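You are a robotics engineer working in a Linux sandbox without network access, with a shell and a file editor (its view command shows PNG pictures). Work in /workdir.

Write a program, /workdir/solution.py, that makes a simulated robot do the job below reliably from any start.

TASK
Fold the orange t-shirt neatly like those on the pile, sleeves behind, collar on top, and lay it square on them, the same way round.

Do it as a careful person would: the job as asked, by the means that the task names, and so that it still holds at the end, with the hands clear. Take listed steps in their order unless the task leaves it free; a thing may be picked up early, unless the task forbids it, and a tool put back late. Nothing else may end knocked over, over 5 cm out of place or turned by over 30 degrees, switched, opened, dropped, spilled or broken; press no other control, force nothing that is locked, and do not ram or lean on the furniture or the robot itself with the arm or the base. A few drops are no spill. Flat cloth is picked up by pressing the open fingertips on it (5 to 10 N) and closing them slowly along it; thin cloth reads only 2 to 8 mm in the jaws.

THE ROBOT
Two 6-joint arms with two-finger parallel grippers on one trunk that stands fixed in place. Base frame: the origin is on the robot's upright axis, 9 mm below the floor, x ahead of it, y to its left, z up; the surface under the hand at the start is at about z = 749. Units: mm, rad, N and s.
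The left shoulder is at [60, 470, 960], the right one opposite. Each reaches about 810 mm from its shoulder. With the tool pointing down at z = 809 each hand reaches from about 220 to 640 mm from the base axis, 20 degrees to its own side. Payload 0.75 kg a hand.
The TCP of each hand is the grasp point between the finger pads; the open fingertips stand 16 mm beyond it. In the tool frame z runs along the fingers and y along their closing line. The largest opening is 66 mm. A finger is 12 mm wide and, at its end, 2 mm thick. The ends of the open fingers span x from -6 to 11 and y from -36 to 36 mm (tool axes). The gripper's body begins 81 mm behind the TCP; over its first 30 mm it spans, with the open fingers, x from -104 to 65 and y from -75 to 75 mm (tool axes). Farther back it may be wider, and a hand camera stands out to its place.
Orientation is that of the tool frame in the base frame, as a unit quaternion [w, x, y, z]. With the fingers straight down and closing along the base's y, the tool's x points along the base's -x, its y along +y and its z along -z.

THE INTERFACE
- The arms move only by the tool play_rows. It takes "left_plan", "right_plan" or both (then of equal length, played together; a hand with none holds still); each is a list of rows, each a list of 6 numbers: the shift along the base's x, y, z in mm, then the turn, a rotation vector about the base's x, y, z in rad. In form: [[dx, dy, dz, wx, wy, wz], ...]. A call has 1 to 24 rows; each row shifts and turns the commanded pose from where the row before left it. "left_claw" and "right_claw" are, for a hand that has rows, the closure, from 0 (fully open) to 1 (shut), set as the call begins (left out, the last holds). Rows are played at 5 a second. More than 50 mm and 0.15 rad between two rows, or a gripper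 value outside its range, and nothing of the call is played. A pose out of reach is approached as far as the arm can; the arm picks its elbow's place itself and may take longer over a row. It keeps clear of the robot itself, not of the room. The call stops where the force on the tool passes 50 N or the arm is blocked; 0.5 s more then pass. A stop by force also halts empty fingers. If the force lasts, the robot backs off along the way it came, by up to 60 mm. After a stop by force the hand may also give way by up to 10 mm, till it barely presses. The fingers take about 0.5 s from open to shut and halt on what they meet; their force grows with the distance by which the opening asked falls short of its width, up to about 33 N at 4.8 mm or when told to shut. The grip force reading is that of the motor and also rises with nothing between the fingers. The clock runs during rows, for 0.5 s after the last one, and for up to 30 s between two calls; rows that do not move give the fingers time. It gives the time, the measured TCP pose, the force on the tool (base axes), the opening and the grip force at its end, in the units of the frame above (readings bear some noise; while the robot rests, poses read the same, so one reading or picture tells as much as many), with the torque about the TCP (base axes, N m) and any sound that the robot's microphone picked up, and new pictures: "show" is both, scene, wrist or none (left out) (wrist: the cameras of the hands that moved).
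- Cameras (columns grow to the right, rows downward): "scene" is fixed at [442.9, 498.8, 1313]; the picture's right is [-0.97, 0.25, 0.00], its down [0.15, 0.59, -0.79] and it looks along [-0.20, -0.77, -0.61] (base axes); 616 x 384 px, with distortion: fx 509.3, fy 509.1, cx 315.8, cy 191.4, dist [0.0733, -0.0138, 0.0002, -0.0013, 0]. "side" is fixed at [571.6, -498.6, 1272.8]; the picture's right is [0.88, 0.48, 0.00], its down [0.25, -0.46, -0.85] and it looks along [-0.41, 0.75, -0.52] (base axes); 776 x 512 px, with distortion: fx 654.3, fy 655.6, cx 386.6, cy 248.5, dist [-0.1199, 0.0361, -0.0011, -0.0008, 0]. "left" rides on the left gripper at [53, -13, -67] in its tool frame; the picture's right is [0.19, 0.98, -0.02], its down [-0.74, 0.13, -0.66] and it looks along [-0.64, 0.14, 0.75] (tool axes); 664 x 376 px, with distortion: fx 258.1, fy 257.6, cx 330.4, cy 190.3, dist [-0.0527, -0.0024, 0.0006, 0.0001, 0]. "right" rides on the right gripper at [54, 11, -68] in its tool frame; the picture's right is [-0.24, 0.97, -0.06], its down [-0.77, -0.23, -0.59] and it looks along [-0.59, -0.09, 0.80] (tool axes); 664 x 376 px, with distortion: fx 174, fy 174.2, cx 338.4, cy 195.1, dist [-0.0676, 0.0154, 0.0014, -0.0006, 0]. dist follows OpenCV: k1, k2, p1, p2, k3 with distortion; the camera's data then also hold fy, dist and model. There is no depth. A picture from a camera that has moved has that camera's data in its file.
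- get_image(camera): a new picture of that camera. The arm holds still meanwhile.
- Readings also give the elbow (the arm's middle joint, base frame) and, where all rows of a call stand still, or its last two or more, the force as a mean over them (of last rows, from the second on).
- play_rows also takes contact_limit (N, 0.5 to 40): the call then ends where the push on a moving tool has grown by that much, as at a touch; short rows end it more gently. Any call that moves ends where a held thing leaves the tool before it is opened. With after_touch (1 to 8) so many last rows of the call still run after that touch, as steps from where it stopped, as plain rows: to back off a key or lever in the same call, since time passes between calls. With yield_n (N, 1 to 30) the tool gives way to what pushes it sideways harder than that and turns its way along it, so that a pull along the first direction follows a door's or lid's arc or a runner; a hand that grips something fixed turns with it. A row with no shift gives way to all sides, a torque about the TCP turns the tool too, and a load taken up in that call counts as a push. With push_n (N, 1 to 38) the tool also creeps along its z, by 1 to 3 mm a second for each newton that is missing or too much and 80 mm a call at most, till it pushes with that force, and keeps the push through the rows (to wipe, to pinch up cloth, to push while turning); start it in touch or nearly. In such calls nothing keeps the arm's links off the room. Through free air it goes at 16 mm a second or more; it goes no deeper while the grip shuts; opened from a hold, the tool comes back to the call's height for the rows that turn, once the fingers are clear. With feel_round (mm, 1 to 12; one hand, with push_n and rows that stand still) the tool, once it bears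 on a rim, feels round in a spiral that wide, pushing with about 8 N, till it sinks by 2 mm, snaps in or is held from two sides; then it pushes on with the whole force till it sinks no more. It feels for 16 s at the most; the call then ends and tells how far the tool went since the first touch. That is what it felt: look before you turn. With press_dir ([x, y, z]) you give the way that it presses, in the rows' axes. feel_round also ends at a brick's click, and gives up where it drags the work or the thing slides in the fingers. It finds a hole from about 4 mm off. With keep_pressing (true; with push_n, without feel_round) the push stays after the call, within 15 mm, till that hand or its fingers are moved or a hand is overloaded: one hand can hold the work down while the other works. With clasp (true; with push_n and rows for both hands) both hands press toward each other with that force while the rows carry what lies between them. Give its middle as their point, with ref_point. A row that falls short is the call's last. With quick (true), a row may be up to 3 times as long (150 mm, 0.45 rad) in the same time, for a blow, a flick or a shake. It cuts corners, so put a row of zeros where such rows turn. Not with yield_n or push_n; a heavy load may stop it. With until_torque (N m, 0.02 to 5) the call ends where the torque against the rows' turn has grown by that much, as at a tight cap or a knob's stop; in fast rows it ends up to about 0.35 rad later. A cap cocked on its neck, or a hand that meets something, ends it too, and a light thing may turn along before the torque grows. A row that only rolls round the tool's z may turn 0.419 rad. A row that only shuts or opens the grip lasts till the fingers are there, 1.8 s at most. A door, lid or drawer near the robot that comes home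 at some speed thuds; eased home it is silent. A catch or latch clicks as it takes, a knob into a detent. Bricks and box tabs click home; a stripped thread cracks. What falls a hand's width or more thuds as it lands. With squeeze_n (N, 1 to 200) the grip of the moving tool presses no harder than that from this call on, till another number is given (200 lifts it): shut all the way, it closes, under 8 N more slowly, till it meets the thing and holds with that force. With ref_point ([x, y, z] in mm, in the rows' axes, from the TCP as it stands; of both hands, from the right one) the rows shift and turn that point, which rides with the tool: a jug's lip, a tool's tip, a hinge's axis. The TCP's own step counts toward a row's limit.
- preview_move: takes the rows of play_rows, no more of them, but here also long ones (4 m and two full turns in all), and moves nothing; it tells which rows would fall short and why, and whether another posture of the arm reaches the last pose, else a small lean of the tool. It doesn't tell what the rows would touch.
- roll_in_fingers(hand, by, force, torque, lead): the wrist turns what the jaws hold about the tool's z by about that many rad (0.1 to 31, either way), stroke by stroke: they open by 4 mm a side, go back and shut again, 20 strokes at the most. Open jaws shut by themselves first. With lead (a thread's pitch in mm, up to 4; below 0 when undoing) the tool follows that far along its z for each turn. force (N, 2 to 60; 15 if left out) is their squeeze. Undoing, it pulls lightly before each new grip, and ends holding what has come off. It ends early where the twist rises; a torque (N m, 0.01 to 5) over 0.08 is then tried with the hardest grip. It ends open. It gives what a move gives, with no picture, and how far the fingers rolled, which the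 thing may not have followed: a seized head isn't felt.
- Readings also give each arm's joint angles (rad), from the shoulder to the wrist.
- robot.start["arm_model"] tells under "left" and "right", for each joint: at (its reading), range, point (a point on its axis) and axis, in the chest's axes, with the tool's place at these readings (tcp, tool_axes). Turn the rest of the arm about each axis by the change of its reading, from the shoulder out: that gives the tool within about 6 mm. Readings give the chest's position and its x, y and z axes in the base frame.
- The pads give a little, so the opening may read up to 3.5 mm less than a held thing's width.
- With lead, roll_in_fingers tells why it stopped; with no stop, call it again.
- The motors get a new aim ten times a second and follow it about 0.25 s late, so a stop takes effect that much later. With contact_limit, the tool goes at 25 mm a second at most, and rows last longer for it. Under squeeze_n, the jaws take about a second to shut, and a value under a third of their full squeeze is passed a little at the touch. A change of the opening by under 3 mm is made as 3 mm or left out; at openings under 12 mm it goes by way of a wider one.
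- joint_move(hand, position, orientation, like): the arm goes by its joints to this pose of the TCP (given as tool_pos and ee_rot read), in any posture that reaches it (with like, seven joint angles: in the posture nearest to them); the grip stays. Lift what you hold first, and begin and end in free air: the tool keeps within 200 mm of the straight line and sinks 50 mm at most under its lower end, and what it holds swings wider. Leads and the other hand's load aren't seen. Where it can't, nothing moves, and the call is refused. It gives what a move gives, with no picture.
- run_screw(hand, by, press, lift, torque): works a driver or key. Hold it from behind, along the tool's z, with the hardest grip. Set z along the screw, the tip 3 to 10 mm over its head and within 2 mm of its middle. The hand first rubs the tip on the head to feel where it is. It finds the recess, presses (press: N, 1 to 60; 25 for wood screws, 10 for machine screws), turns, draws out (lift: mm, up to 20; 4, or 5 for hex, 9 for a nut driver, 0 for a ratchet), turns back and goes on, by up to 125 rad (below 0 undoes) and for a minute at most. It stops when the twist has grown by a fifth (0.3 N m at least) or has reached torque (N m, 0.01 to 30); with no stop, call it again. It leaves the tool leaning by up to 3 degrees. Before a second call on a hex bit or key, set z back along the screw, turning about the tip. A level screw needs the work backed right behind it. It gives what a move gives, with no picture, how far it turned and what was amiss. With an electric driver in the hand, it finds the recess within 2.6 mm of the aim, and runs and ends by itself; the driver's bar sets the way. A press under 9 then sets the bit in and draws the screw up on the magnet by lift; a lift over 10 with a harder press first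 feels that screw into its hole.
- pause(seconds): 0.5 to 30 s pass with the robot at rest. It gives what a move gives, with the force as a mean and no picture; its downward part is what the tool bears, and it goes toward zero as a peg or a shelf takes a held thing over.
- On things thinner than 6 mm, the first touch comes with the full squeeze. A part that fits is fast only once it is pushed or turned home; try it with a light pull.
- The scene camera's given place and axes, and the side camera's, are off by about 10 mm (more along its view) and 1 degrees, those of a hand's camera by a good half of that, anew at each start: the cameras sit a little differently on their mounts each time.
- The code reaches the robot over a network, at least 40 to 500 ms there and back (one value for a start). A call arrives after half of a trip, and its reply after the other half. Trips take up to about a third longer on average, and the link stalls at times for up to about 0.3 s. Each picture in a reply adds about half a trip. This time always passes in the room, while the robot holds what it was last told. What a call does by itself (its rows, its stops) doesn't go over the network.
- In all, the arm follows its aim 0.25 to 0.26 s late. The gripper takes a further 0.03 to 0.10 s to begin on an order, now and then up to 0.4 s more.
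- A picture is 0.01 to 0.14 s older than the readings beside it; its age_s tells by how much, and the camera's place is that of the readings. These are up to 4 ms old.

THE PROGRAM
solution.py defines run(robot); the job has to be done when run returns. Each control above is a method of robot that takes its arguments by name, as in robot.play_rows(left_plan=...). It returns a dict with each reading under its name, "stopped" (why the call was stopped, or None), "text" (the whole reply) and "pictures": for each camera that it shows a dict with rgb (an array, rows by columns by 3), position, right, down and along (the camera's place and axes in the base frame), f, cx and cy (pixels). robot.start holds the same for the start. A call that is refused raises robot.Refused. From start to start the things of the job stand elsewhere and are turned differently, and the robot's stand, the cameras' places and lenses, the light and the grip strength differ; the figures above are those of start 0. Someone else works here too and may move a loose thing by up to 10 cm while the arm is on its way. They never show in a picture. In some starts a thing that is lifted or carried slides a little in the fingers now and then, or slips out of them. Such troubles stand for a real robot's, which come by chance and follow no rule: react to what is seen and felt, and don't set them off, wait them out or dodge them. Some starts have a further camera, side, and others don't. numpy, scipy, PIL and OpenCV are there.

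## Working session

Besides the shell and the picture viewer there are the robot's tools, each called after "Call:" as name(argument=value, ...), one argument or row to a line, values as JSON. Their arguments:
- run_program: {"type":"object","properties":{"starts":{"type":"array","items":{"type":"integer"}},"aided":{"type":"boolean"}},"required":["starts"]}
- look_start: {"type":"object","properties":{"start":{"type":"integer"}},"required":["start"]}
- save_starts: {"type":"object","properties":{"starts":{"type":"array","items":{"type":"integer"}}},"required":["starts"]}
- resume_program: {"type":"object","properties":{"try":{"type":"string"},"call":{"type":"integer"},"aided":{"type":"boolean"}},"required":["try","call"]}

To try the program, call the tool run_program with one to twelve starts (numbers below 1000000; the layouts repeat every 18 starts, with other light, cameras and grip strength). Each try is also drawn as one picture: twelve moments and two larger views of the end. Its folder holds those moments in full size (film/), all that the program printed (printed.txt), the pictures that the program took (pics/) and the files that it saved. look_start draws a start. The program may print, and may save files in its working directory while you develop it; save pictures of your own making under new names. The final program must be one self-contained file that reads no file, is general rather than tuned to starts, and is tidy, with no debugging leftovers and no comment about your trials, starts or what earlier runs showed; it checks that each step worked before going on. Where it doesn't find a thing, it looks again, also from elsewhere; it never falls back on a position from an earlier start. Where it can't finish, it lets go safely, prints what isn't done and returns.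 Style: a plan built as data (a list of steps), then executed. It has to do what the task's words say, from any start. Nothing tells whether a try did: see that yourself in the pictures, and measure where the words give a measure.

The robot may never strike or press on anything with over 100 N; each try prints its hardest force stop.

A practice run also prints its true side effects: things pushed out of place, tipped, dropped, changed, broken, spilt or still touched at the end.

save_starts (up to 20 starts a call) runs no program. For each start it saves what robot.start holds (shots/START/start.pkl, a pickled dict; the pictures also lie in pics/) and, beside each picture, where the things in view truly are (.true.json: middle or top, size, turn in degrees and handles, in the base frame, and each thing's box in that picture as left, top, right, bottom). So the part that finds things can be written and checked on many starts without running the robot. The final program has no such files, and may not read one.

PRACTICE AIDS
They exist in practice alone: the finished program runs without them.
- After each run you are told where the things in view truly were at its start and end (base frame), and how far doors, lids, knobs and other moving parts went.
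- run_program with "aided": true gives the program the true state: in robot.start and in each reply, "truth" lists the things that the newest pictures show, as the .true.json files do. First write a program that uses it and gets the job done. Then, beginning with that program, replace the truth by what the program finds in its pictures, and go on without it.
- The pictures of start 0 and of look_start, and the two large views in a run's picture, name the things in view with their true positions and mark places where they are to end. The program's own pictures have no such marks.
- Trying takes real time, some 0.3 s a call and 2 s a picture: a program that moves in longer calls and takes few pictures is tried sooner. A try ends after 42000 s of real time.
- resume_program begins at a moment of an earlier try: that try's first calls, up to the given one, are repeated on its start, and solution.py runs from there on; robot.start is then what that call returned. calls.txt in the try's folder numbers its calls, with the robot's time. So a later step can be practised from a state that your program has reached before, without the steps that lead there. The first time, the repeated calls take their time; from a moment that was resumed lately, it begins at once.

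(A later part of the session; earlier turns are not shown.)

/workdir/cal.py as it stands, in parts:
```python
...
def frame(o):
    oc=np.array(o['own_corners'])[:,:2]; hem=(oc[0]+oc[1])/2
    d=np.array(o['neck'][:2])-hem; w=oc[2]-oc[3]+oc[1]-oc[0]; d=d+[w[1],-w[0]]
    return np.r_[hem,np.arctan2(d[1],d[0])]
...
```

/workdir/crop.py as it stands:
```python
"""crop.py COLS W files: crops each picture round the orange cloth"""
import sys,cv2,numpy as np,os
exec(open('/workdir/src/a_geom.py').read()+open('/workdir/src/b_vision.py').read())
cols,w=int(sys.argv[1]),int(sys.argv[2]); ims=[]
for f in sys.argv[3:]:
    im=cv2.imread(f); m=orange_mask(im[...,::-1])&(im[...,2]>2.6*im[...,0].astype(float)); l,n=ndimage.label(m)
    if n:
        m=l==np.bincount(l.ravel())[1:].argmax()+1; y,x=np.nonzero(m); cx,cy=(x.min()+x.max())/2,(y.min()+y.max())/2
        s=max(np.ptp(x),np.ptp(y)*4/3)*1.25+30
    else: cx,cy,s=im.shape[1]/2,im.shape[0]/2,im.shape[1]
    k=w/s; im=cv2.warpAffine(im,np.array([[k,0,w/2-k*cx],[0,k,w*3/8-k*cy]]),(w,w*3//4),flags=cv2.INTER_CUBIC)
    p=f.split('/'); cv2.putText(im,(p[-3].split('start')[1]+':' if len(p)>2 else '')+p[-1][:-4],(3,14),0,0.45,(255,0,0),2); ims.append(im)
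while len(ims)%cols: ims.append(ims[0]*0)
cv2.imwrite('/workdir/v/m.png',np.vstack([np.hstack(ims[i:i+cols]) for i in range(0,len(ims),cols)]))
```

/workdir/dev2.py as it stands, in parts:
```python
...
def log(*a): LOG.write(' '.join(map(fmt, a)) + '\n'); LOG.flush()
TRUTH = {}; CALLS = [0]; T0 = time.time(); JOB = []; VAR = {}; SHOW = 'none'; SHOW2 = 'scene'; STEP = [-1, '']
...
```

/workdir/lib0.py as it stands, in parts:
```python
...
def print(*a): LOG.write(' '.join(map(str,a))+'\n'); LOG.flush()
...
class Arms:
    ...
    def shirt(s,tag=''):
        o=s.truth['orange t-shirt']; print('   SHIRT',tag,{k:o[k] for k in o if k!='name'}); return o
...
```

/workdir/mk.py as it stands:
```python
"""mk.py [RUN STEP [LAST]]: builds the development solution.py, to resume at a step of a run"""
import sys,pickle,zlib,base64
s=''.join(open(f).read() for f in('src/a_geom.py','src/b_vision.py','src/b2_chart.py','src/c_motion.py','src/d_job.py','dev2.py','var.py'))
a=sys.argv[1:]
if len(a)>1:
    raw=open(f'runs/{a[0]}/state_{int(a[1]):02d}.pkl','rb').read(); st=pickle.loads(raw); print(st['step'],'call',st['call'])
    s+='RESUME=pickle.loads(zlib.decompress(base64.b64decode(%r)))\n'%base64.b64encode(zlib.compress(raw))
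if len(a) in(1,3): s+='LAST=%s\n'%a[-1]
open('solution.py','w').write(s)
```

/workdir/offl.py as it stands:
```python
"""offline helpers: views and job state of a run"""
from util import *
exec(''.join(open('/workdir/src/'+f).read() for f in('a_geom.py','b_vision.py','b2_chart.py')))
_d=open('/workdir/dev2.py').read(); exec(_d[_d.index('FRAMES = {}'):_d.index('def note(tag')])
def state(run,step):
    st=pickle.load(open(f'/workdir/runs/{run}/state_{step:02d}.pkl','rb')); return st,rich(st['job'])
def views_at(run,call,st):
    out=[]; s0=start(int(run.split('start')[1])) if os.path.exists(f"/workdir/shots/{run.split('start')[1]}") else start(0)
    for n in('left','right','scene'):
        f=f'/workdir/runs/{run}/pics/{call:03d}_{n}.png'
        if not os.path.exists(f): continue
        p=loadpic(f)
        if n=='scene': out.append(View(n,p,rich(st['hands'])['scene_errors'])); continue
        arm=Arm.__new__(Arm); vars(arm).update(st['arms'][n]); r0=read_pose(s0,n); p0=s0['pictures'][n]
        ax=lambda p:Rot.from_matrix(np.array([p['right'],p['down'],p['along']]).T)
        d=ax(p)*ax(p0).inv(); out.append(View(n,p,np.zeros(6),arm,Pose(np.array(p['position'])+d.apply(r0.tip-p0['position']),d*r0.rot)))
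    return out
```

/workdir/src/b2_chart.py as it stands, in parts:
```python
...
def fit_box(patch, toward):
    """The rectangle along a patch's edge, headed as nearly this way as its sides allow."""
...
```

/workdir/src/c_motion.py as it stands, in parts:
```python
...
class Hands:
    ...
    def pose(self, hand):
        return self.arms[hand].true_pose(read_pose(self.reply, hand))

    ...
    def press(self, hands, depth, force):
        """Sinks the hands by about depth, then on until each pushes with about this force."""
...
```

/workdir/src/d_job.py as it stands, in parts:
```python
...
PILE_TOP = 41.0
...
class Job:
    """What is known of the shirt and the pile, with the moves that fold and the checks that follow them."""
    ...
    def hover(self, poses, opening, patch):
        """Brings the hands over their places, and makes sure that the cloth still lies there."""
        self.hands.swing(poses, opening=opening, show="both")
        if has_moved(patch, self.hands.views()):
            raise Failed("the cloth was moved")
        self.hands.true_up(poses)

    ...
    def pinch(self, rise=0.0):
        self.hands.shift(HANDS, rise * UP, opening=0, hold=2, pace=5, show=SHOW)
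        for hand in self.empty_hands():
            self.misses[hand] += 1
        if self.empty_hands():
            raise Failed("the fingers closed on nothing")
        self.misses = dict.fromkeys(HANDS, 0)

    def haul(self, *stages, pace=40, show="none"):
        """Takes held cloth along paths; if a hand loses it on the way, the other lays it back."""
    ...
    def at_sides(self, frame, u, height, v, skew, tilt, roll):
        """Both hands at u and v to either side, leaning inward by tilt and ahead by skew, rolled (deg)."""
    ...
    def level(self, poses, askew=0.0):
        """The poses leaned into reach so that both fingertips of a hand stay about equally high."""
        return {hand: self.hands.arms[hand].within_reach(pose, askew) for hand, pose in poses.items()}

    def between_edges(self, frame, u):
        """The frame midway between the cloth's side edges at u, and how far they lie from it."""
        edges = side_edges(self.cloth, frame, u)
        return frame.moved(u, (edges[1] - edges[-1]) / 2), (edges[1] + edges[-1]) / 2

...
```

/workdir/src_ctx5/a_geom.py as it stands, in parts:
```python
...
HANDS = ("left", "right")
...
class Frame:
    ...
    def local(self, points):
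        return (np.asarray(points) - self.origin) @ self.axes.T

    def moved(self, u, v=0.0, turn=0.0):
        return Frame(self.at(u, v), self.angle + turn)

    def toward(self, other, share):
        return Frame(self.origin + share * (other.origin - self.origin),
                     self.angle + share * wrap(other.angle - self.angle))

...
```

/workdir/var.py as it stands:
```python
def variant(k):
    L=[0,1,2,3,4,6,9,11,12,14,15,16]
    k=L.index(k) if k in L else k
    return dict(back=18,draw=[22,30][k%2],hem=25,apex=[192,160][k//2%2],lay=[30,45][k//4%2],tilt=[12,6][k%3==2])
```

View /workdir/v/m.png

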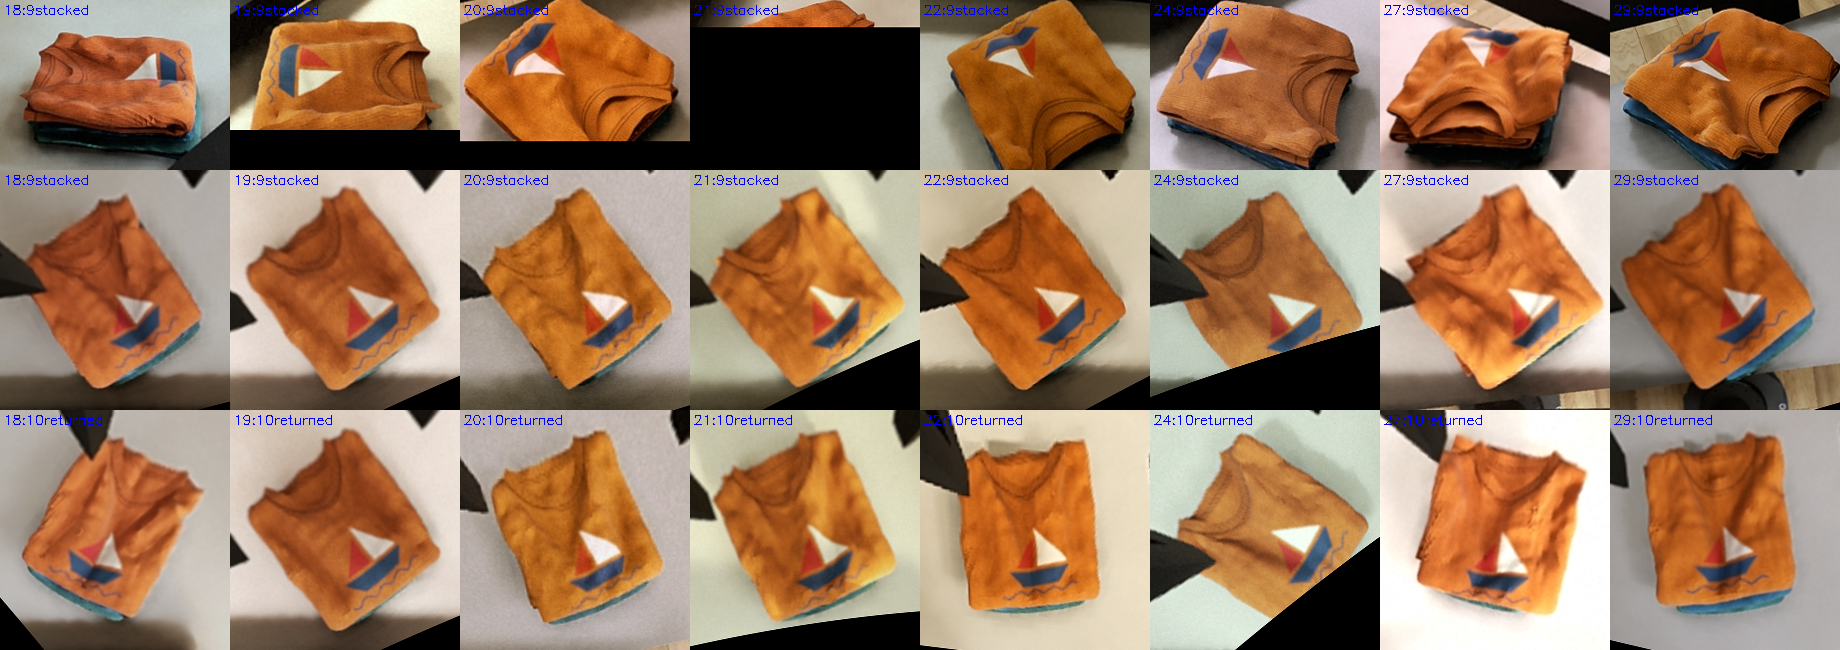

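```bash
cd /workdir && ls runs/036_start34/pics | grep scene.png | tail -14 | tr '\n' ' '; grep -n "^#" runs/036_start34/log.txt | tail -22 | cut -c1-130; grep "haul\|pinch" runs/036_start34/log.txt | tail -14 | cut -c1-4,28-170; python crop.py 4 420 $(ls runs/036_start34/pics/*_scene.png | tail -16 | head -12)
```

```text
079_scene.png 081_scene.png 082_scene.png 085_scene.png 086_scene.png 087_scene.png 088_scene.png 093_scene.png 094_scene.png 095_scene.png 097_scene.png 098_scene.png 099_scene.png 100_scene.png 86:# STEP fold in the far side @30 t79
89:# moved? 0.2 0.3 @31 t82
107:# strip Box(359,88 93.7° 420x163) [np.float64(159.0), np.float64(162.0), np.float64(159.0), np.float64(158.0), np.float64(178.
109:# STEP turn the collar toward the robot @38 t95
112:# moved? 0.0 0.7 @39 t100
124:# strip Box(468,45 160.3° 418x156) [np.float64(149.0), np.float64(153.0), np.float64(152.0), np.float64(155.0), np.float64(173
126:# STEP make room for the pile @46 t113
129:# moved? 0.5 0.3 @47 t117
140:# strip Box(630,122 -142.3° 407x159) [np.float64(153.0), np.float64(157.0), np.float64(157.0), np.float64(156.0), np.float64(1
142:# STEP slide the pile within reach of both hands @53 t129
147:# pile Box(371,-519 -13.9° 212x178) 6.0 2.4 @55 t136
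153:# moved? 0.1 0.0 @56 t139
159:# fetched Box(351,-104 37.0° 214x172) [-2.1 -8.7] -0.7 @60 t149
163:# STEP fold the shirt in half on the pile @60 t149
166:# moved? 0.0 0.1 @61 t155
181:# drawn @68 t168
185:# hem -62.2 @69 t170
207:# STEP slide the pile back to its place @81 t198
208:# moved push [24.1 85.8] -90.1 [ 370.9 -518.8] -13.9 @81 t198
211:# moved? 4.3 0.0 @82 t203
218:# TROUBLE short row 15: the arm is stretched; short by 22.0 mm and 0.07 rad @87 t221
227:# TROUBLE short row 5: the arm is stretched; short by 15.0 mm and 0.07 rad @89 t227
65 sm [447.  81. 728.] err [ 3.5 -3.5  9.6] rot [-1.  -0.6 -0.4] z [ 13. -16. -98.] q [  0.  39. -78.] Fz 5.7 w 3.2   867
65 sm [539. -38. 735.] err [2.6 3.6 4.2] rot [ 0.5 -0.6  0.7] z [ 23.  26. -94.] q [   8.   51. -153.] Fz 6.7 w 3.2   867
66 h l t 162.6 aim [447.  74. 836.] err [-1.5  1.1 -7.9] rot [ 0.2  0.5 -1.2] z [ 23. -25. -94.] q [  0.  39. -56.] Fz -2.4 w 3.2   900
66 h r t 162.6 aim [541. -48. 836.] err [ -5.2   2.3 -26.1] rot [-1.   1.1  1.4] z [  8.  42. -90.] q [  24.   64. -139.] Fz -2.8 w 3.2   900
67 h l t 166.4 aim [ 166. -147.  866.] err [ 6.3  1.1 -4.8] rot [-0.1 -1.9 -1.3] z [ 30. -47. -83.] q [-29.  38.  31.] Fz 1.0 w 3.0   960
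67 h r t 166.4 aim [ 259. -270.  866.] err [ 4.   6.1 -1.8] rot [ 1.5 -0.3  1.4] z [-37.  42. -83.] q [  40.   66. -143.] Fz -2.0 w 3.2   960
68 h l t 168.2 aim [ 106. -192.  873.] err [ 6.2  0.4 -3.6] rot [-0.1 -2.  -1.4] z [ 30. -47. -83.] q [-28.  50.  34.] Fz 0.8 w 3.0   991
68 h r t 168.2 aim [ 199. -315.  873.] err [4.5 4.8 2.5] rot [ 1.3 -0.1  1.1] z [-37.  42. -83.] q [  38.   68. -145.] Fz -1.5 w 3.2   991
69 h l t 169.9 aim [ 140. -167.  923.] err [  1.3  -3.4 -17.9] rot [ 0.4 -2.5 -1.4] z [ 30. -47. -83.] q [-27.  50.  60.] Fz -0.7 w 2.8   1025
69 h r t 169.9 aim [ 232. -290.  923.] err [-0.4  1.6 -1.4] rot [1.9 0.1 0.6] z [-37.  42. -83.] q [  38.   76. -106.] Fz -2.1 w 3.2   1025
70 h l t 172.1 aim [ 199. -122.  938.] err [ 1.1 -5.2 -1.1] rot [0.1 0.1 0.3] z [ 34. -45. -83.] q [-24.  48.  59.] Fz -0.9 w 2.8   1060
70 h r t 172.1 aim [ 292. -245.  938.] err [-1.7  0.   0.4] rot [ 0.2 -0.6 -0. ] z [-34.  45. -83.] q [ 38.  76. -95.] Fz -0.5 w 3.2   1060
71 h l t 176.3 aim [369.   6. 802.] err [-1.3 -1.8  7.6] rot [ 0.1 -1.5  0.4] z [ 44. -44. -79.] q [-58.  13. 151.] Fz 2.8 w 2.6   1161
71 h r t 176.3 aim [ 462. -117.  802.] err [-6.8 -4.2 -4.8] rot [ 0.   0.6 -0.3] z [-30.  54. -79.] q [ 46.  71. -23.] Fz 0.3 w 3.2   1161
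```

View /workdir/v/m.png

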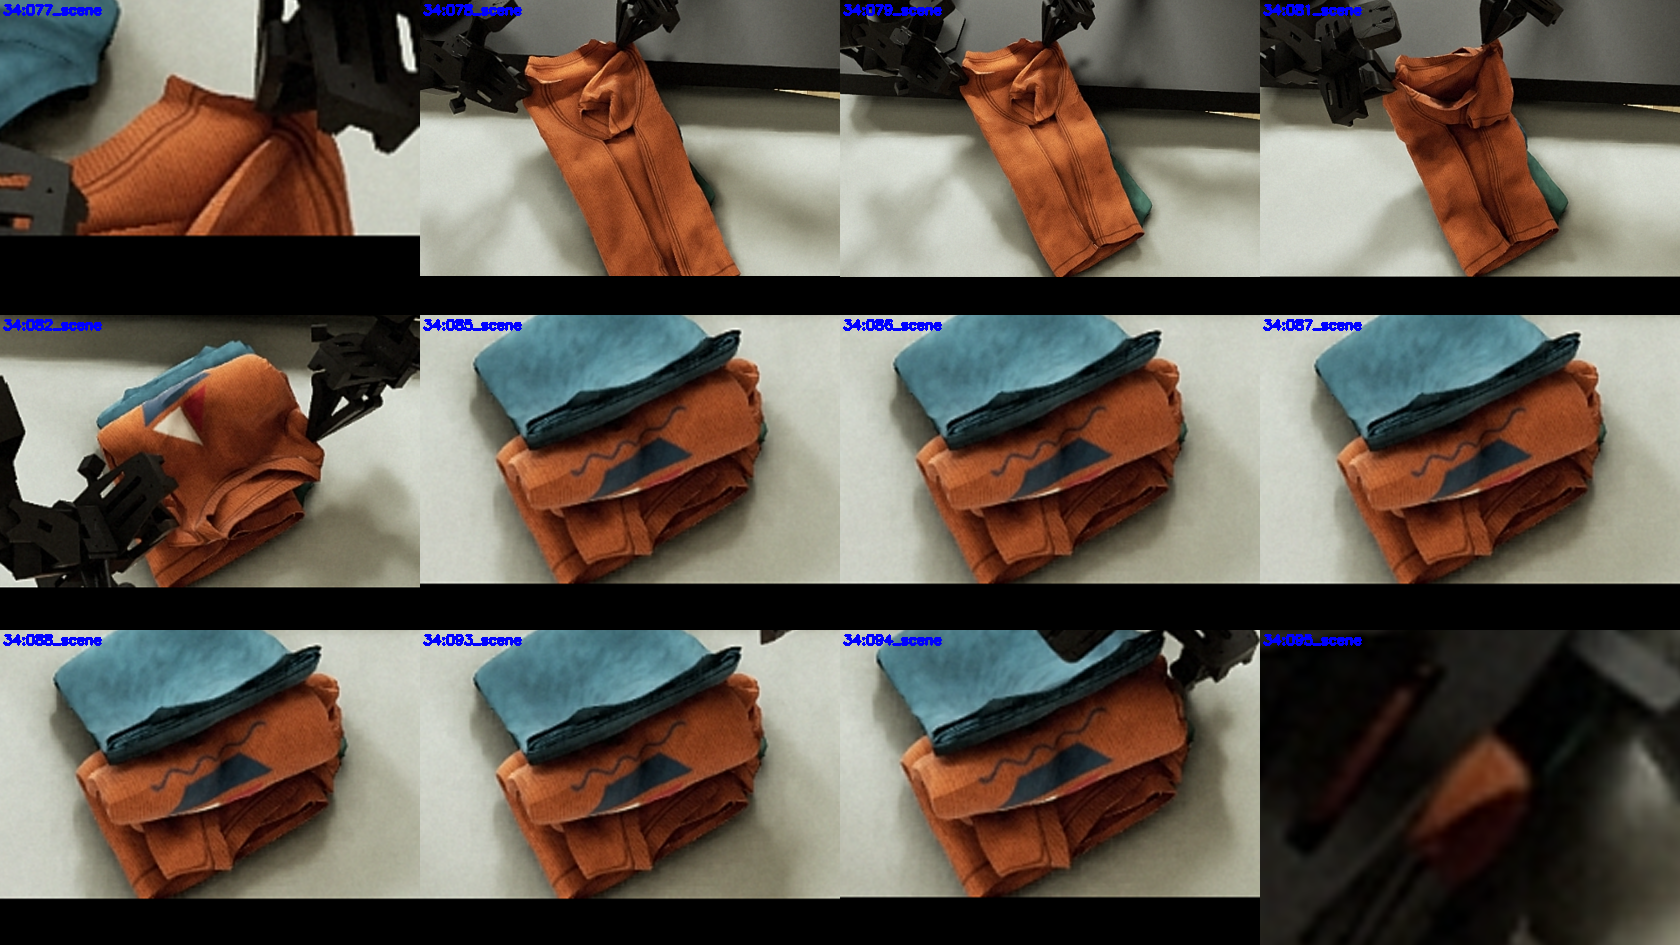

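```bash
cd /workdir && for n in 18 19 20 21 22 24 27 29 30 32 33 34; do echo $n $(grep "^# strip" runs/036_start$n/log.txt | sed -E 's/.*Box\(([^)]*)\).*/\1;/') $(grep "^# cal" runs/036_start$n/log.txt | cut -d'[' -f3 | cut -c1-12) $(grep -A2 "^# drawn" runs/036_start$n/log.txt | grep blue | sed -E 's/.*top_z/top/') ; done; python - <<'E'
import cv2,numpy as np,glob,os
ims=[]
for n in(34,33,18):
    d=f'runs/036_start{n}/pics/'; f=[f for f in sorted(glob.glob(d+'*_left.png')) if not os.path.exists(f[:-8]+'scene.png')][-1]
    ims.append(cv2.resize(np.vstack([cv2.imread(f),cv2.imread(f[:-8]+'right.png')]),None,fx=.8,fy=.8))
cv2.imwrite('v/m.png',np.hstack(ims))
E
```

```text
18 368,86 90.2° 416x157; 472,46 160.7° 420x152; 627,113 -143.6° 407x153; 101. 100.3]
19 359,77 92.2° 421x158; 468,45 161.3° 422x155; 633,122 -141.6° 419x150; 100.4 99.6]
20 363,83 90.7° 420x163; 467,46 160.2° 419x160; 633,120 -141.7° 413x158; 100.9 100. ]
21 366,84 89.4° 419x165; 469,50 160.2° 417x160; 637,124 -143.5° 415x157; 100.8 99.9]
22 365,85 91.9° 421x161; 467,46 160.4° 421x156; 632,122 -142.0° 410x151; 101.3 100.1]
24 367,78 89.7° 429x162; 463,46 160.9° 425x158; 630,117 -142.9° 424x155; 100.9 100.4]
27 363,82 92.2° 424x177; 466,49 162.1° 417x172; 635,120 -143.1° 411x173; 101. 100.3]
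29 364,81 90.5° 417x169; 470,45 160.4° 416x162; 637,118 -142.8° 407x163; 100.3 99.6]
30 363,81 91.3° 421x151; 470,47 160.8° 421x148; 630,111 -144.2° 415x145; 99.7 99.4]
32 366,79 90.8° 423x163; 471,45 160.5° 423x161; 632,112 -143.4° 422x158; 100.6 99.8]
33 360,80 91.0° 422x166; 469,45 160.2° 425x158; 630,111 -143.5° 417x156; 100. 99.4]
34 359,88 93.7° 420x163; 468,45 160.3° 418x156; 630,122 -142.3° 407x159; 101. 100.2]
```

View /workdir/v/m.png

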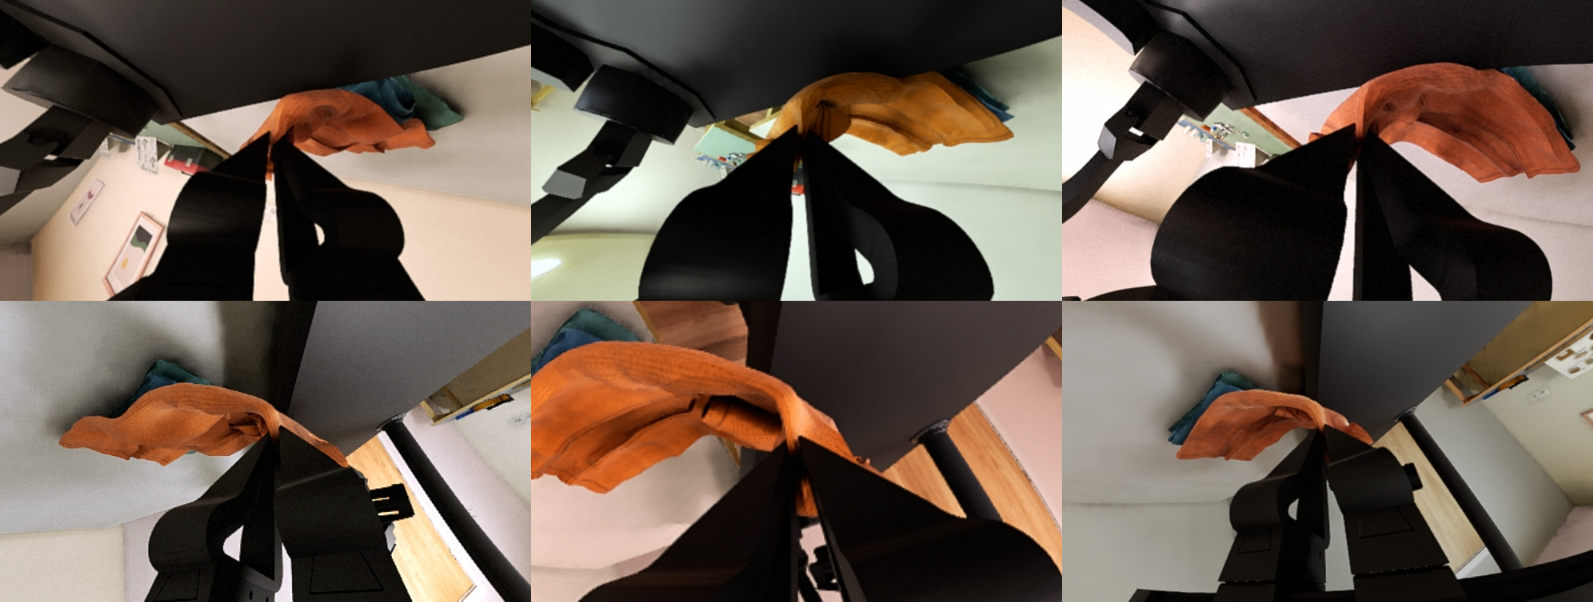

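```bash
cd /workdir && cp var.py var_base.py && cat > exp.py <<'E'
def exp_fold(self):
    strip, grip, opening = fit_box(self.cloth, self.shirt.angle + np.pi), 34, 44
    lane, half = self.between_edges(strip.frame, grip - strip.length / 2)
    v, edge = half - 8, self.pile.frame.moved(self.pile.length / 2)
    ahead = edge.local(lane.origin)[0]
    self.hover(self.level(self.at_sides(lane, 0, 40, half + 12 - opening / 2, 2, 12, -70)), opening, self.cloth)
    self.hands.press(HANDS, 38, 7)
    self.pinch(-4)
    P=lambda keys:[self.at_sides(edge, u, PILE_TOP + height, v, *rest) for u, height, *rest in keys]
    def tell():
        b=TRUTH['folded blue kids t-shirt']; o=TRUTH['orange t-shirt']; C=np.array(o['own_corners'][:2])
        log('#blue u',edge.local((self.hands.pose('left').tip+self.hands.pose('right').tip)[:2]/2).round(),'top',b['top_z']-self.table,'mid',edge.local(b['centre'][:2]),b['centre'][2]-self.table,'front',edge.local(np.array(b['corners'])[:,:2])[:,0].max(),'hem',edge.local(C[:,:2]).mean(0).round(),C[:,2].mean()-self.table)
    tell()
    lift = [self.at_sides(lane, 0, 8, v, 2, 12, -70), self.at_sides(lane, 0, 45, v, 4, 15, -60),
            self.at_sides(lane.toward(edge.moved(ahead), 0.5), -5, PILE_TOP + 58, v, 5, 20, -50)]
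    self.haul(lift, pace=30)
    for k in KEYS:
        self.haul(P(k), pace=PACE, show="scene"); tell()
    raise SystemExit
Job.fold_onto_pile=exp_fold
_r=run
def run(robot):
    try: _r(robot)
    except SystemExit: pass
E
cat var_base.py exp.py > var.py; echo "PACE=30; KEYS=[[(-20,60,5,26,-42)],[(-75,64,4,30,-36)],[(-130,67,2,32,-30)],[(-185,72,0,34,-24)],[(-280,88,-4,34,-12)]]" >> var.py; python mk.py 036_start34 9 9
```

```text
fold the shirt in half on the pile call 60
```

Call:
resume_program(
  try="036_start34",
  call=60,
  aided=true,
)

```text
start 34: the program ran to its end; ended at 169 s after 10 calls; force stops 0; side effects: kid pile tipped; kid pile was pushed out of place; kid tee is still touched; picture: runs/037_start34/film.png
truly, at the start (base frame, mm): orange t-shirt middle [455.0, -81.0, 740.0], its own corners (two of the hem, then the upper outer ends) [[205.0, -218.0, 740.0], [245.0, 112.0, 740.0], [599.0, 155.0, 740.0], [538.0, -346.0, 741.0]], the middle of its top edge [656.0, -106.0, 739.0], 100% lying open; folded blue kids t-shirt middle [384.0, -523.0, 768.0]; folded teal kids t-shirt middle [379.0, -516.0, 748.0]
truly, at the end (base frame, mm): orange t-shirt middle [343.0, -124.0, 808.0], its own corners (two of the hem, then the upper outer ends) [[513.0, -7.0, 753.0], [523.0, -22.0, 755.0], [223.0, -134.0, 838.0], [277.0, -181.0, 844.0]], the middle of its top edge [194.0, -227.0, 859.0], 48% lying open; folded blue kids t-shirt middle [320.0, -128.0, 783.0]; folded teal kids t-shirt middle [353.0, -102.0, 747.0]
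```

```bash
cd /workdir; grep -h "#blue\|TROUB" runs/037_start34/log.txt;  python crop.py 5 360 $(ls runs/037_start34/pics/*_scene.png | tail -5)
```

```text
#blue u [86. 13.] top 41.9 mid [-93.5  -1. ] 28.9 front -6.9 hem [465.  27.] 17.4
#blue u [-20.   1.] top 41.9 mid [-93.5  -1. ] 28.9 front -6.9 hem [338.  10.] 17.4
#blue u [-73.   1.] top 57.9 mid [-97.1  -0.8] 30.9 front -6.9 hem [291.  -3.] 17.4
#blue u [-128.    1.] top 81.9 mid [-104.9   -1.2] 36.9 front -21.3 hem [228. -17.] 17.4
#blue u [-182.    1.] top 90.9 mid [-116.3   -1.4] 40.9 front -49.9 hem [173. -26.] 17.4
#blue u [-275.   -0.] top 83.9 mid [-145.7   -0.5] 45.9 front -94.5 hem [ 81. -29.] 16.4
```

View /workdir/v/m.png

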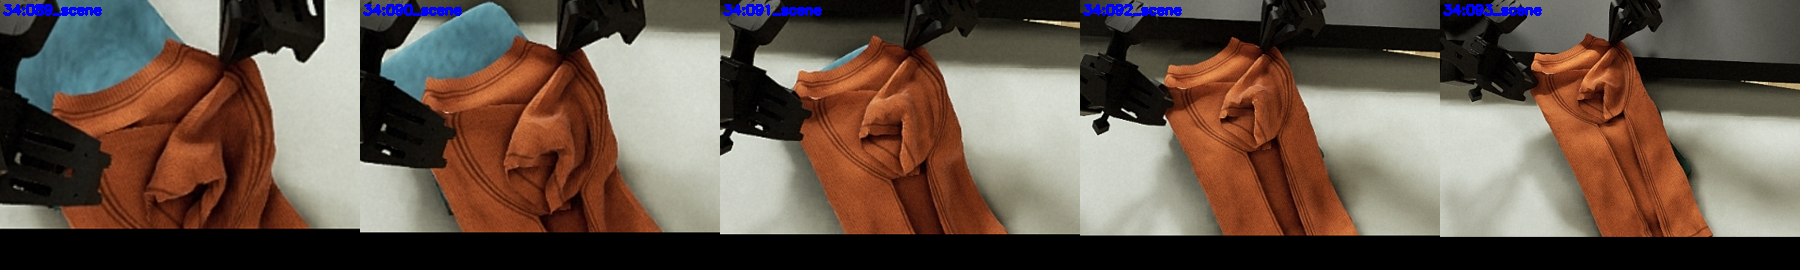

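```bash
cd /workdir && cat var_base.py exp.py > var.py; echo "PACE=22; KEYS=[[(10,150,5,28,-30),(-55,215,2,34,-10)],[(-130,180,0,34,-15)],[(-185,115,0,34,-25),(-212,55,0,34,-30)],[(-260,75,-2,34,-20)],[(-310,88,-4,34,-12)],[(-378,92,-4,34,-10)]]" >> var.py; python mk.py 036_start34 9 9
```

```text
fold the shirt in half on the pile call 60
```

Call:
resume_program(
  try="036_start34",
  call=60,
  aided=true,
)

```text
start 34: the program ran to its end; ended at 174 s after 11 calls; force stops 0; side effects: kid pile was pushed out of place; kid tee is still touched; picture: runs/038_start34/film.png
truly, at the start (base frame, mm): orange t-shirt middle [455.0, -81.0, 740.0], its own corners (two of the hem, then the upper outer ends) [[205.0, -218.0, 740.0], [245.0, 112.0, 740.0], [599.0, 155.0, 740.0], [538.0, -346.0, 741.0]], the middle of its top edge [656.0, -106.0, 739.0], 100% lying open; folded blue kids t-shirt middle [384.0, -523.0, 768.0]; folded teal kids t-shirt middle [379.0, -516.0, 748.0]
truly, at the end (base frame, mm): orange t-shirt middle [270.0, -185.0, 807.0], its own corners (two of the hem, then the upper outer ends) [[438.0, -72.0, 792.0], [451.0, -91.0, 796.0], [269.0, -260.0, 805.0], [184.0, -102.0, 808.0]], the middle of its top edge [119.0, -285.0, 860.0], 50% lying open; folded blue kids t-shirt middle [356.0, -105.0, 766.0]; folded teal kids t-shirt middle [354.0, -102.0, 747.0]
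```

```bash
cd /workdir; grep -h "#blue\|TROUB" runs/038_start34/log.txt;  python crop.py 6 300 $(ls runs/038_start34/pics/*_scene.png | tail -6)
```

```text
#blue u [85. 13.] top 41.9 mid [-93.5  -1. ] 28.9 front -6.9 hem [464.  29.] 17.4
#blue u [-52.   0.] top 41.9 mid [-93.5  -1. ] 28.9 front -6.9 hem [183.  -3.] 17.4
#blue u [-126.    1.] top 42.9 mid [-94.9  -1.2] 28.9 front -6.9 hem [162.  -5.] 17.4
#blue u [-207.    0.] top 42.9 mid [-95.5  -2. ] 28.9 front -10.3 hem [156.  -5.] 17.4
#blue u [-255.   -0.] top 42.9 mid [-101.1   -2.8] 28.9 front -11.6 hem [ 99. -19.] 16.9
#blue u [-305.   -0.] top 50.9 mid [-103.9   -3.2] 29.9 front -12.2 hem [ 45. -21.] 14.4
#blue u [-373.   -2.] top 45.9 mid [-103.1   -3.8] 28.9 front -10.6 hem [-18. -38.] 56.9
```

View /workdir/v/m.png

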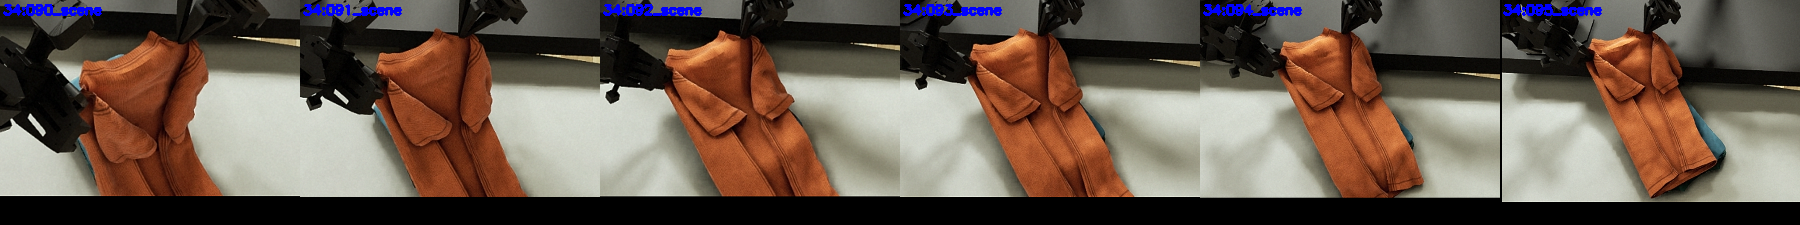

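```bash
cd /workdir && python - <<'E'
from offl import *
for d in sorted(glob.glob('runs/036_*')):
    pics,T,z=pickle.load(open(d+'/look_9drawn.pkl','rb')); st,job=state(d[5:],9); edge=job['pile'].frame.moved(job['pile'].length/2)
    f=lambda T:sorted(edge.local(np.array(T['orange t-shirt']['corners'])[:,:2]).round().astype(int).tolist())
    a,b=f(st['truth']),f(T); B=T['folded blue kids t-shirt']; B0=st['truth']['folded blue kids t-shirt']
    print(d[-2:],a,b[2:],'blue',edge.local(B0['centre'][:2]).round(),edge.local(B['centre'][:2]).round(),round(B['top_z']-B0['top_z']))
E
sed -i "s/,C\[:,2\].mean()-self.table)/,sorted(edge.local(np.array(o['corners'])[:,:2]).round().tolist())[2:])/" exp.py
cat var_base.py exp.py > var.py; sed -i 's/PILE_TOP + 58, v, 5, 20, -50/PILE_TOP + 40, v, 5, 20, -50/' var.py; echo "PACE=22; KEYS=[[(0,36,5,26,-48),(-50,22,5,26,-48)],[(-100,22,4,28,-45)],[(-150,25,2,30,-40)],[(-205,45,0,34,-30)],[(-260,72,-2,34,-20)],[(-310,85,-4,34,-12)],[(-378,88,-4,34,-10)]]" >> var.py; python mk.py 036_start34 9 9
```

```text
18 [[51, -71], [53, 85], [461, -71], [472, 91]] [[11, -75], [11, 88]] blue [-95.  -1.] [-100.   -1.] 1
19 [[39, -70], [42, 91], [466, -69], [469, 90]] [[-5, -80], [-3, 79]] blue [-97.  -1.] [-102.   -1.] 0
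20 [[46, -73], [54, 94], [460, -68], [475, 89]] [[0, -88], [11, 72]] blue [-96.   0.] [-101.    0.] 1
21 [[36, -83], [52, 80], [459, -98], [476, 61]] [[-4, -93], [8, 68]] blue [-99.  -3.] [-104.   -2.] 0
22 [[40, -77], [62, 80], [455, -104], [482, 58]] [[-3, -88], [3, 78]] blue [-99.  -3.] [-104.   -3.] 0
24 [[32, 92], [37, -69], [460, 110], [462, -52]] [[-6, -85], [-2, 76]] blue [-96.  -1.] [-98.  -1.] -1
27 [[56, -83], [73, 104], [473, -84], [485, 83]] [[4, -87], [13, 80]] blue [-93.   5.] [-98.   4.] 0
29 [[52, -81], [59, 90], [464, -78], [479, 83]] [[5, -60], [5, 102]] blue [-100.    1.] [-105.    2.] 0
30 [[42, 84], [44, -69], [460, -73], [471, 80]] [[4, 89], [9, -62]] blue [-92.  -3.] [-96.  -2.] 0
32 [[31, -74], [36, 80], [457, -78], [463, 84]] [[-12, -90], [-8, 73]] blue [-99.  -3.] [-102.   -2.] -1
33 [[43, -64], [45, 94], [463, -62], [472, 106]] [[-9, -84], [-1, 81]] blue [-100.   -1.] [-103.   -1.] -1
34 [[44, 72], [53, -65], [468, -60], [473, 103]] [[3, -111], [19, 42]] blue [-94.  -1.] [-175.   -2.] 46
fold the shirt in half on the pile call 60
```

Call:
resume_program(
  try="036_start34",
  call=60,
  aided=true,
)

```text
start 34: the program ran to its end; ended at 175 s after 13 calls; force stops 0; side effects: kid pile was pushed out of place; kid tee is still touched; picture: runs/039_start34/film.png
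truly, at the start (base frame, mm): orange t-shirt middle [455.0, -81.0, 740.0], its own corners (two of the hem, then the upper outer ends) [[205.0, -218.0, 740.0], [245.0, 112.0, 740.0], [599.0, 155.0, 740.0], [538.0, -346.0, 741.0]], the middle of its top edge [656.0, -106.0, 739.0], 100% lying open; folded blue kids t-shirt middle [384.0, -523.0, 768.0]; folded teal kids t-shirt middle [379.0, -516.0, 748.0]
truly, at the end (base frame, mm): orange t-shirt middle [263.0, -182.0, 823.0], its own corners (two of the hem, then the upper outer ends) [[417.0, -70.0, 772.0], [421.0, -75.0, 774.0], [141.0, -195.0, 845.0], [197.0, -244.0, 846.0]], the middle of its top edge [116.0, -287.0, 861.0], 45% lying open; folded blue kids t-shirt middle [336.0, -116.0, 779.0]; folded teal kids t-shirt middle [353.0, -102.0, 747.0]
```

```bash
cd /workdir; grep -h "#blue\|TROUB" runs/039_start34/log.txt;  python crop.py 3 480 $(ls runs/038_start34/pics/*_scene.png | tail -1)  $(ls runs/039_start34/pics/*_scene.png | tail -2)
```

```text
#blue u [86. 12.] top 41.9 mid [-93.5  -1. ] 28.9 front -6.9 hem [464.  29.] [[465.0, 107.0], [471.0, -57.0]]
#blue u [-49.   2.] top 44.9 mid [-100.7   -0.6] 28.9 front -12.9 hem [327.   6.] [[328.0, 83.0], [334.0, -79.0]]
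#blue u [-98.   3.] top 51.9 mid [-104.3   -0.4] 29.9 front -19.5 hem [277.  -5.] [[280.0, 72.0], [283.0, -92.0]]
#blue u [-147.    2.] top 54.9 mid [-105.7   -0.6] 29.9 front -21.5 hem [226. -15.] [[229.0, -101.0], [230.0, 62.0]]
#blue u [-202.    1.] top 50.9 mid [-104.9   -1.2] 29.9 front -20.1 hem [166. -22.] [[167.0, -107.0], [173.0, 55.0]]
#blue u [-254.   -0.] top 54.9 mid [-106.3   -1.4] 30.9 front -20.0 hem [104. -24.] [[106.0, -108.0], [114.0, 53.0]]
#blue u [-304.   -0.] top 70.9 mid [-110.7   -0.6] 34.9 front -26.2 hem [ 43. -23.] [[44.0, -103.0], [58.0, 47.0]]
#blue u [-372.   -0.] top 89.9 mid [-125.7   -0.6] 41.9 front -57.9 hem [-32. -16.] [[-24.0, -96.0], [-15.0, 51.0]]
```

View /workdir/v/m.png

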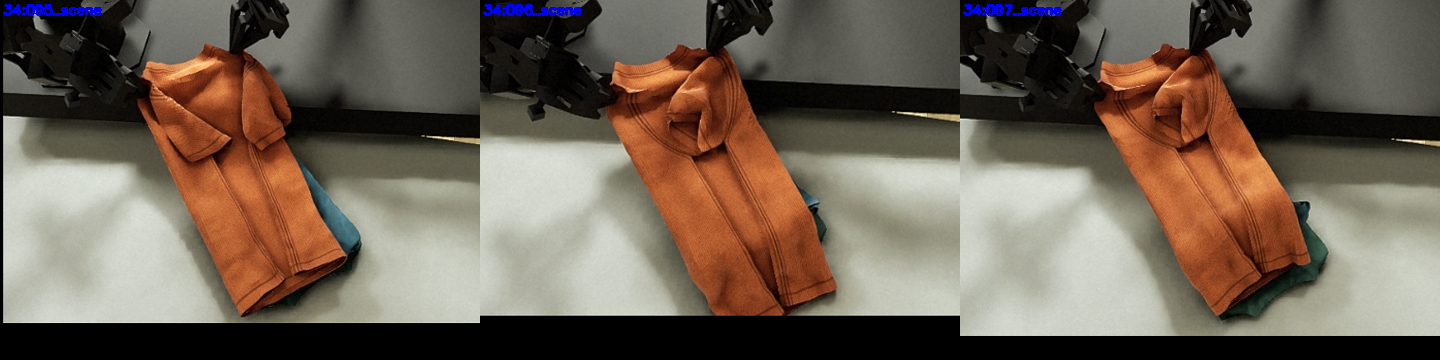

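```bash
cd /workdir && cat var_base.py exp.py > var.py; echo "PACE=22; KEYS=[[(10,150,5,28,-30),(-55,215,2,34,-10),(-90,265,2,34,0)],[(-125,300,0,34,5)],[(-150,315,0,34,5)],[(-170,322,0,34,5)],[(-190,326,0,34,5)],[(-210,326,0,34,5)],[(-240,190,0,34,10)]]" >> var.py; python mk.py 036_start34 9 9
```

```text
fold the shirt in half on the pile call 60
```

Call:
resume_program(
  try="036_start34",
  call=60,
  aided=true,
)

```text
start 34: the program ran to its end; ended at 174 s after 12 calls; force stops 0; side effects: kid pile was pushed out of place; kid tee is still touched; picture: runs/040_start34/film.png
truly, at the start (base frame, mm): orange t-shirt middle [455.0, -81.0, 740.0], its own corners (two of the hem, then the upper outer ends) [[205.0, -218.0, 740.0], [245.0, 112.0, 740.0], [599.0, 155.0, 740.0], [538.0, -346.0, 741.0]], the middle of its top edge [656.0, -106.0, 739.0], 100% lying open; folded blue kids t-shirt middle [384.0, -523.0, 768.0]; folded teal kids t-shirt middle [379.0, -516.0, 748.0]
truly, at the end (base frame, mm): orange t-shirt middle [275.0, -166.0, 837.0], its own corners (two of the hem, then the upper outer ends) [[364.0, -82.0, 781.0], [385.0, -105.0, 785.0], [330.0, -239.0, 848.0], [187.0, -61.0, 832.0]], the middle of its top edge [232.0, -195.0, 969.0], 26% lying open; folded blue kids t-shirt middle [362.0, -98.0, 766.0]; folded teal kids t-shirt middle [355.0, -101.0, 747.0]
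```

```bash
cd /workdir && grep -h "#blue\|TROUB" runs/040_start34/log.txt;  python crop.py 6 300 $(ls runs/040_start34/pics/*_scene.png | tail -6); cat var_base.py exp.py > var.py; echo "PACE=40; KEYS=[[(10,150,5,28,-30),(-55,215,2,34,-10),(-75,255,2,34,0)],[(-160,210,0,34,-10),(-225,140,0,34,-20),(-255,75,0,34,-25)],[(-315,80,-4,34,-12)],[(-378,82,-4,34,-10)]]" >> var.py; python mk.py 036_start34 9 9
```

```text
#blue u [86. 12.] top 41.9 mid [-93.5  -1. ] 28.9 front -6.9 hem [464.  29.] [[465.0, 107.0], [471.0, -57.0]]
#blue u [-85.  -2.] top 42.9 mid [-94.9  -1.2] 28.9 front -6.3 hem [116. -18.] [[117.0, -104.0], [126.0, 61.0]]
#blue u [-120.   -2.] top 50.9 mid [-94.9  -1.2] 29.9 front -6.3 hem [65. -7.] [[67.0, -93.0], [74.0, 75.0]]
#blue u [-145.   -2.] top 51.9 mid [-94.9  -1.2] 29.9 front -6.9 hem [45. -8.] [[37.0, -95.0], [45.0, 72.0]]
#blue u [-165.   -2.] top 49.9 mid [-94.9  -1.2] 29.9 front -6.9 hem [36. -9.] [[29.0, -88.0], [30.0, 72.0]]
#blue u [-187.   -2.] top 42.9 mid [-94.9  -1.2] 28.9 front -6.9 hem [-20. -13.] [[-18.0, -102.0], [-12.0, 72.0]]
#blue u [-205.   -4.] top 41.9 mid [-94.9  -1.2] 28.9 front -6.9 hem [-80.  -6.] [[-78.0, 78.0], [-65.0, -93.0]]
#blue u [-236.   -1.] top 41.9 mid [-94.1  -1.8] 28.9 front -6.9 hem [-81.  -6.] [[-78.0, 78.0], [-66.0, -92.0]]
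fold the shirt in half on the pile call 60
```

Call:
resume_program(
  try="036_start34",
  call=60,
  aided=true,
)

```text
start 34: the program ran to its end; ended at 170 s after 9 calls; force stops 0; side effects: kid pile was pushed out of place; kid tee is still touched; picture: runs/041_start34/film.png
truly, at the start (base frame, mm): orange t-shirt middle [455.0, -81.0, 740.0], its own corners (two of the hem, then the upper outer ends) [[205.0, -218.0, 740.0], [245.0, 112.0, 740.0], [599.0, 155.0, 740.0], [538.0, -346.0, 741.0]], the middle of its top edge [656.0, -106.0, 739.0], 100% lying open; folded blue kids t-shirt middle [384.0, -523.0, 768.0]; folded teal kids t-shirt middle [379.0, -516.0, 748.0]
truly, at the end (base frame, mm): orange t-shirt middle [272.0, -184.0, 805.0], its own corners (two of the hem, then the upper outer ends) [[446.0, -77.0, 792.0], [459.0, -98.0, 795.0], [268.0, -258.0, 793.0], [180.0, -113.0, 803.0]], the middle of its top edge [118.0, -285.0, 849.0], 50% lying open; folded blue kids t-shirt middle [357.0, -103.0, 766.0]; folded teal kids t-shirt middle [354.0, -101.0, 747.0]
```

```bash
cd /workdir; grep -h "#blue\|TROUB" runs/041_start34/log.txt
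```

```text
#blue u [86. 13.] top 41.9 mid [-93.5  -1. ] 28.9 front -6.9 hem [464.  28.] [[465.0, 107.0], [471.0, -57.0]]
#blue u [-70.  -1.] top 43.9 mid [-94.9  -1.2] 28.9 front -6.9 hem [132. -17.] [[136.0, -103.0], [137.0, 61.0]]
#blue u [-250.    0.] top 43.9 mid [-95.5  -2. ] 28.9 front -10.3 hem [109. -16.] [[113.0, -101.0], [114.0, 65.0]]
#blue u [-311.    0.] top 41.9 mid [-100.5   -2. ] 28.9 front -11.2 hem [ 41. -30.] [[48.0, -114.0], [59.0, 40.0]]
#blue u [-373.   -0.] top 41.9 mid [-101.1   -2.8] 28.9 front -10.2 hem [-16. -48.] [[-18.0, -123.0], [11.0, 27.0]]
```

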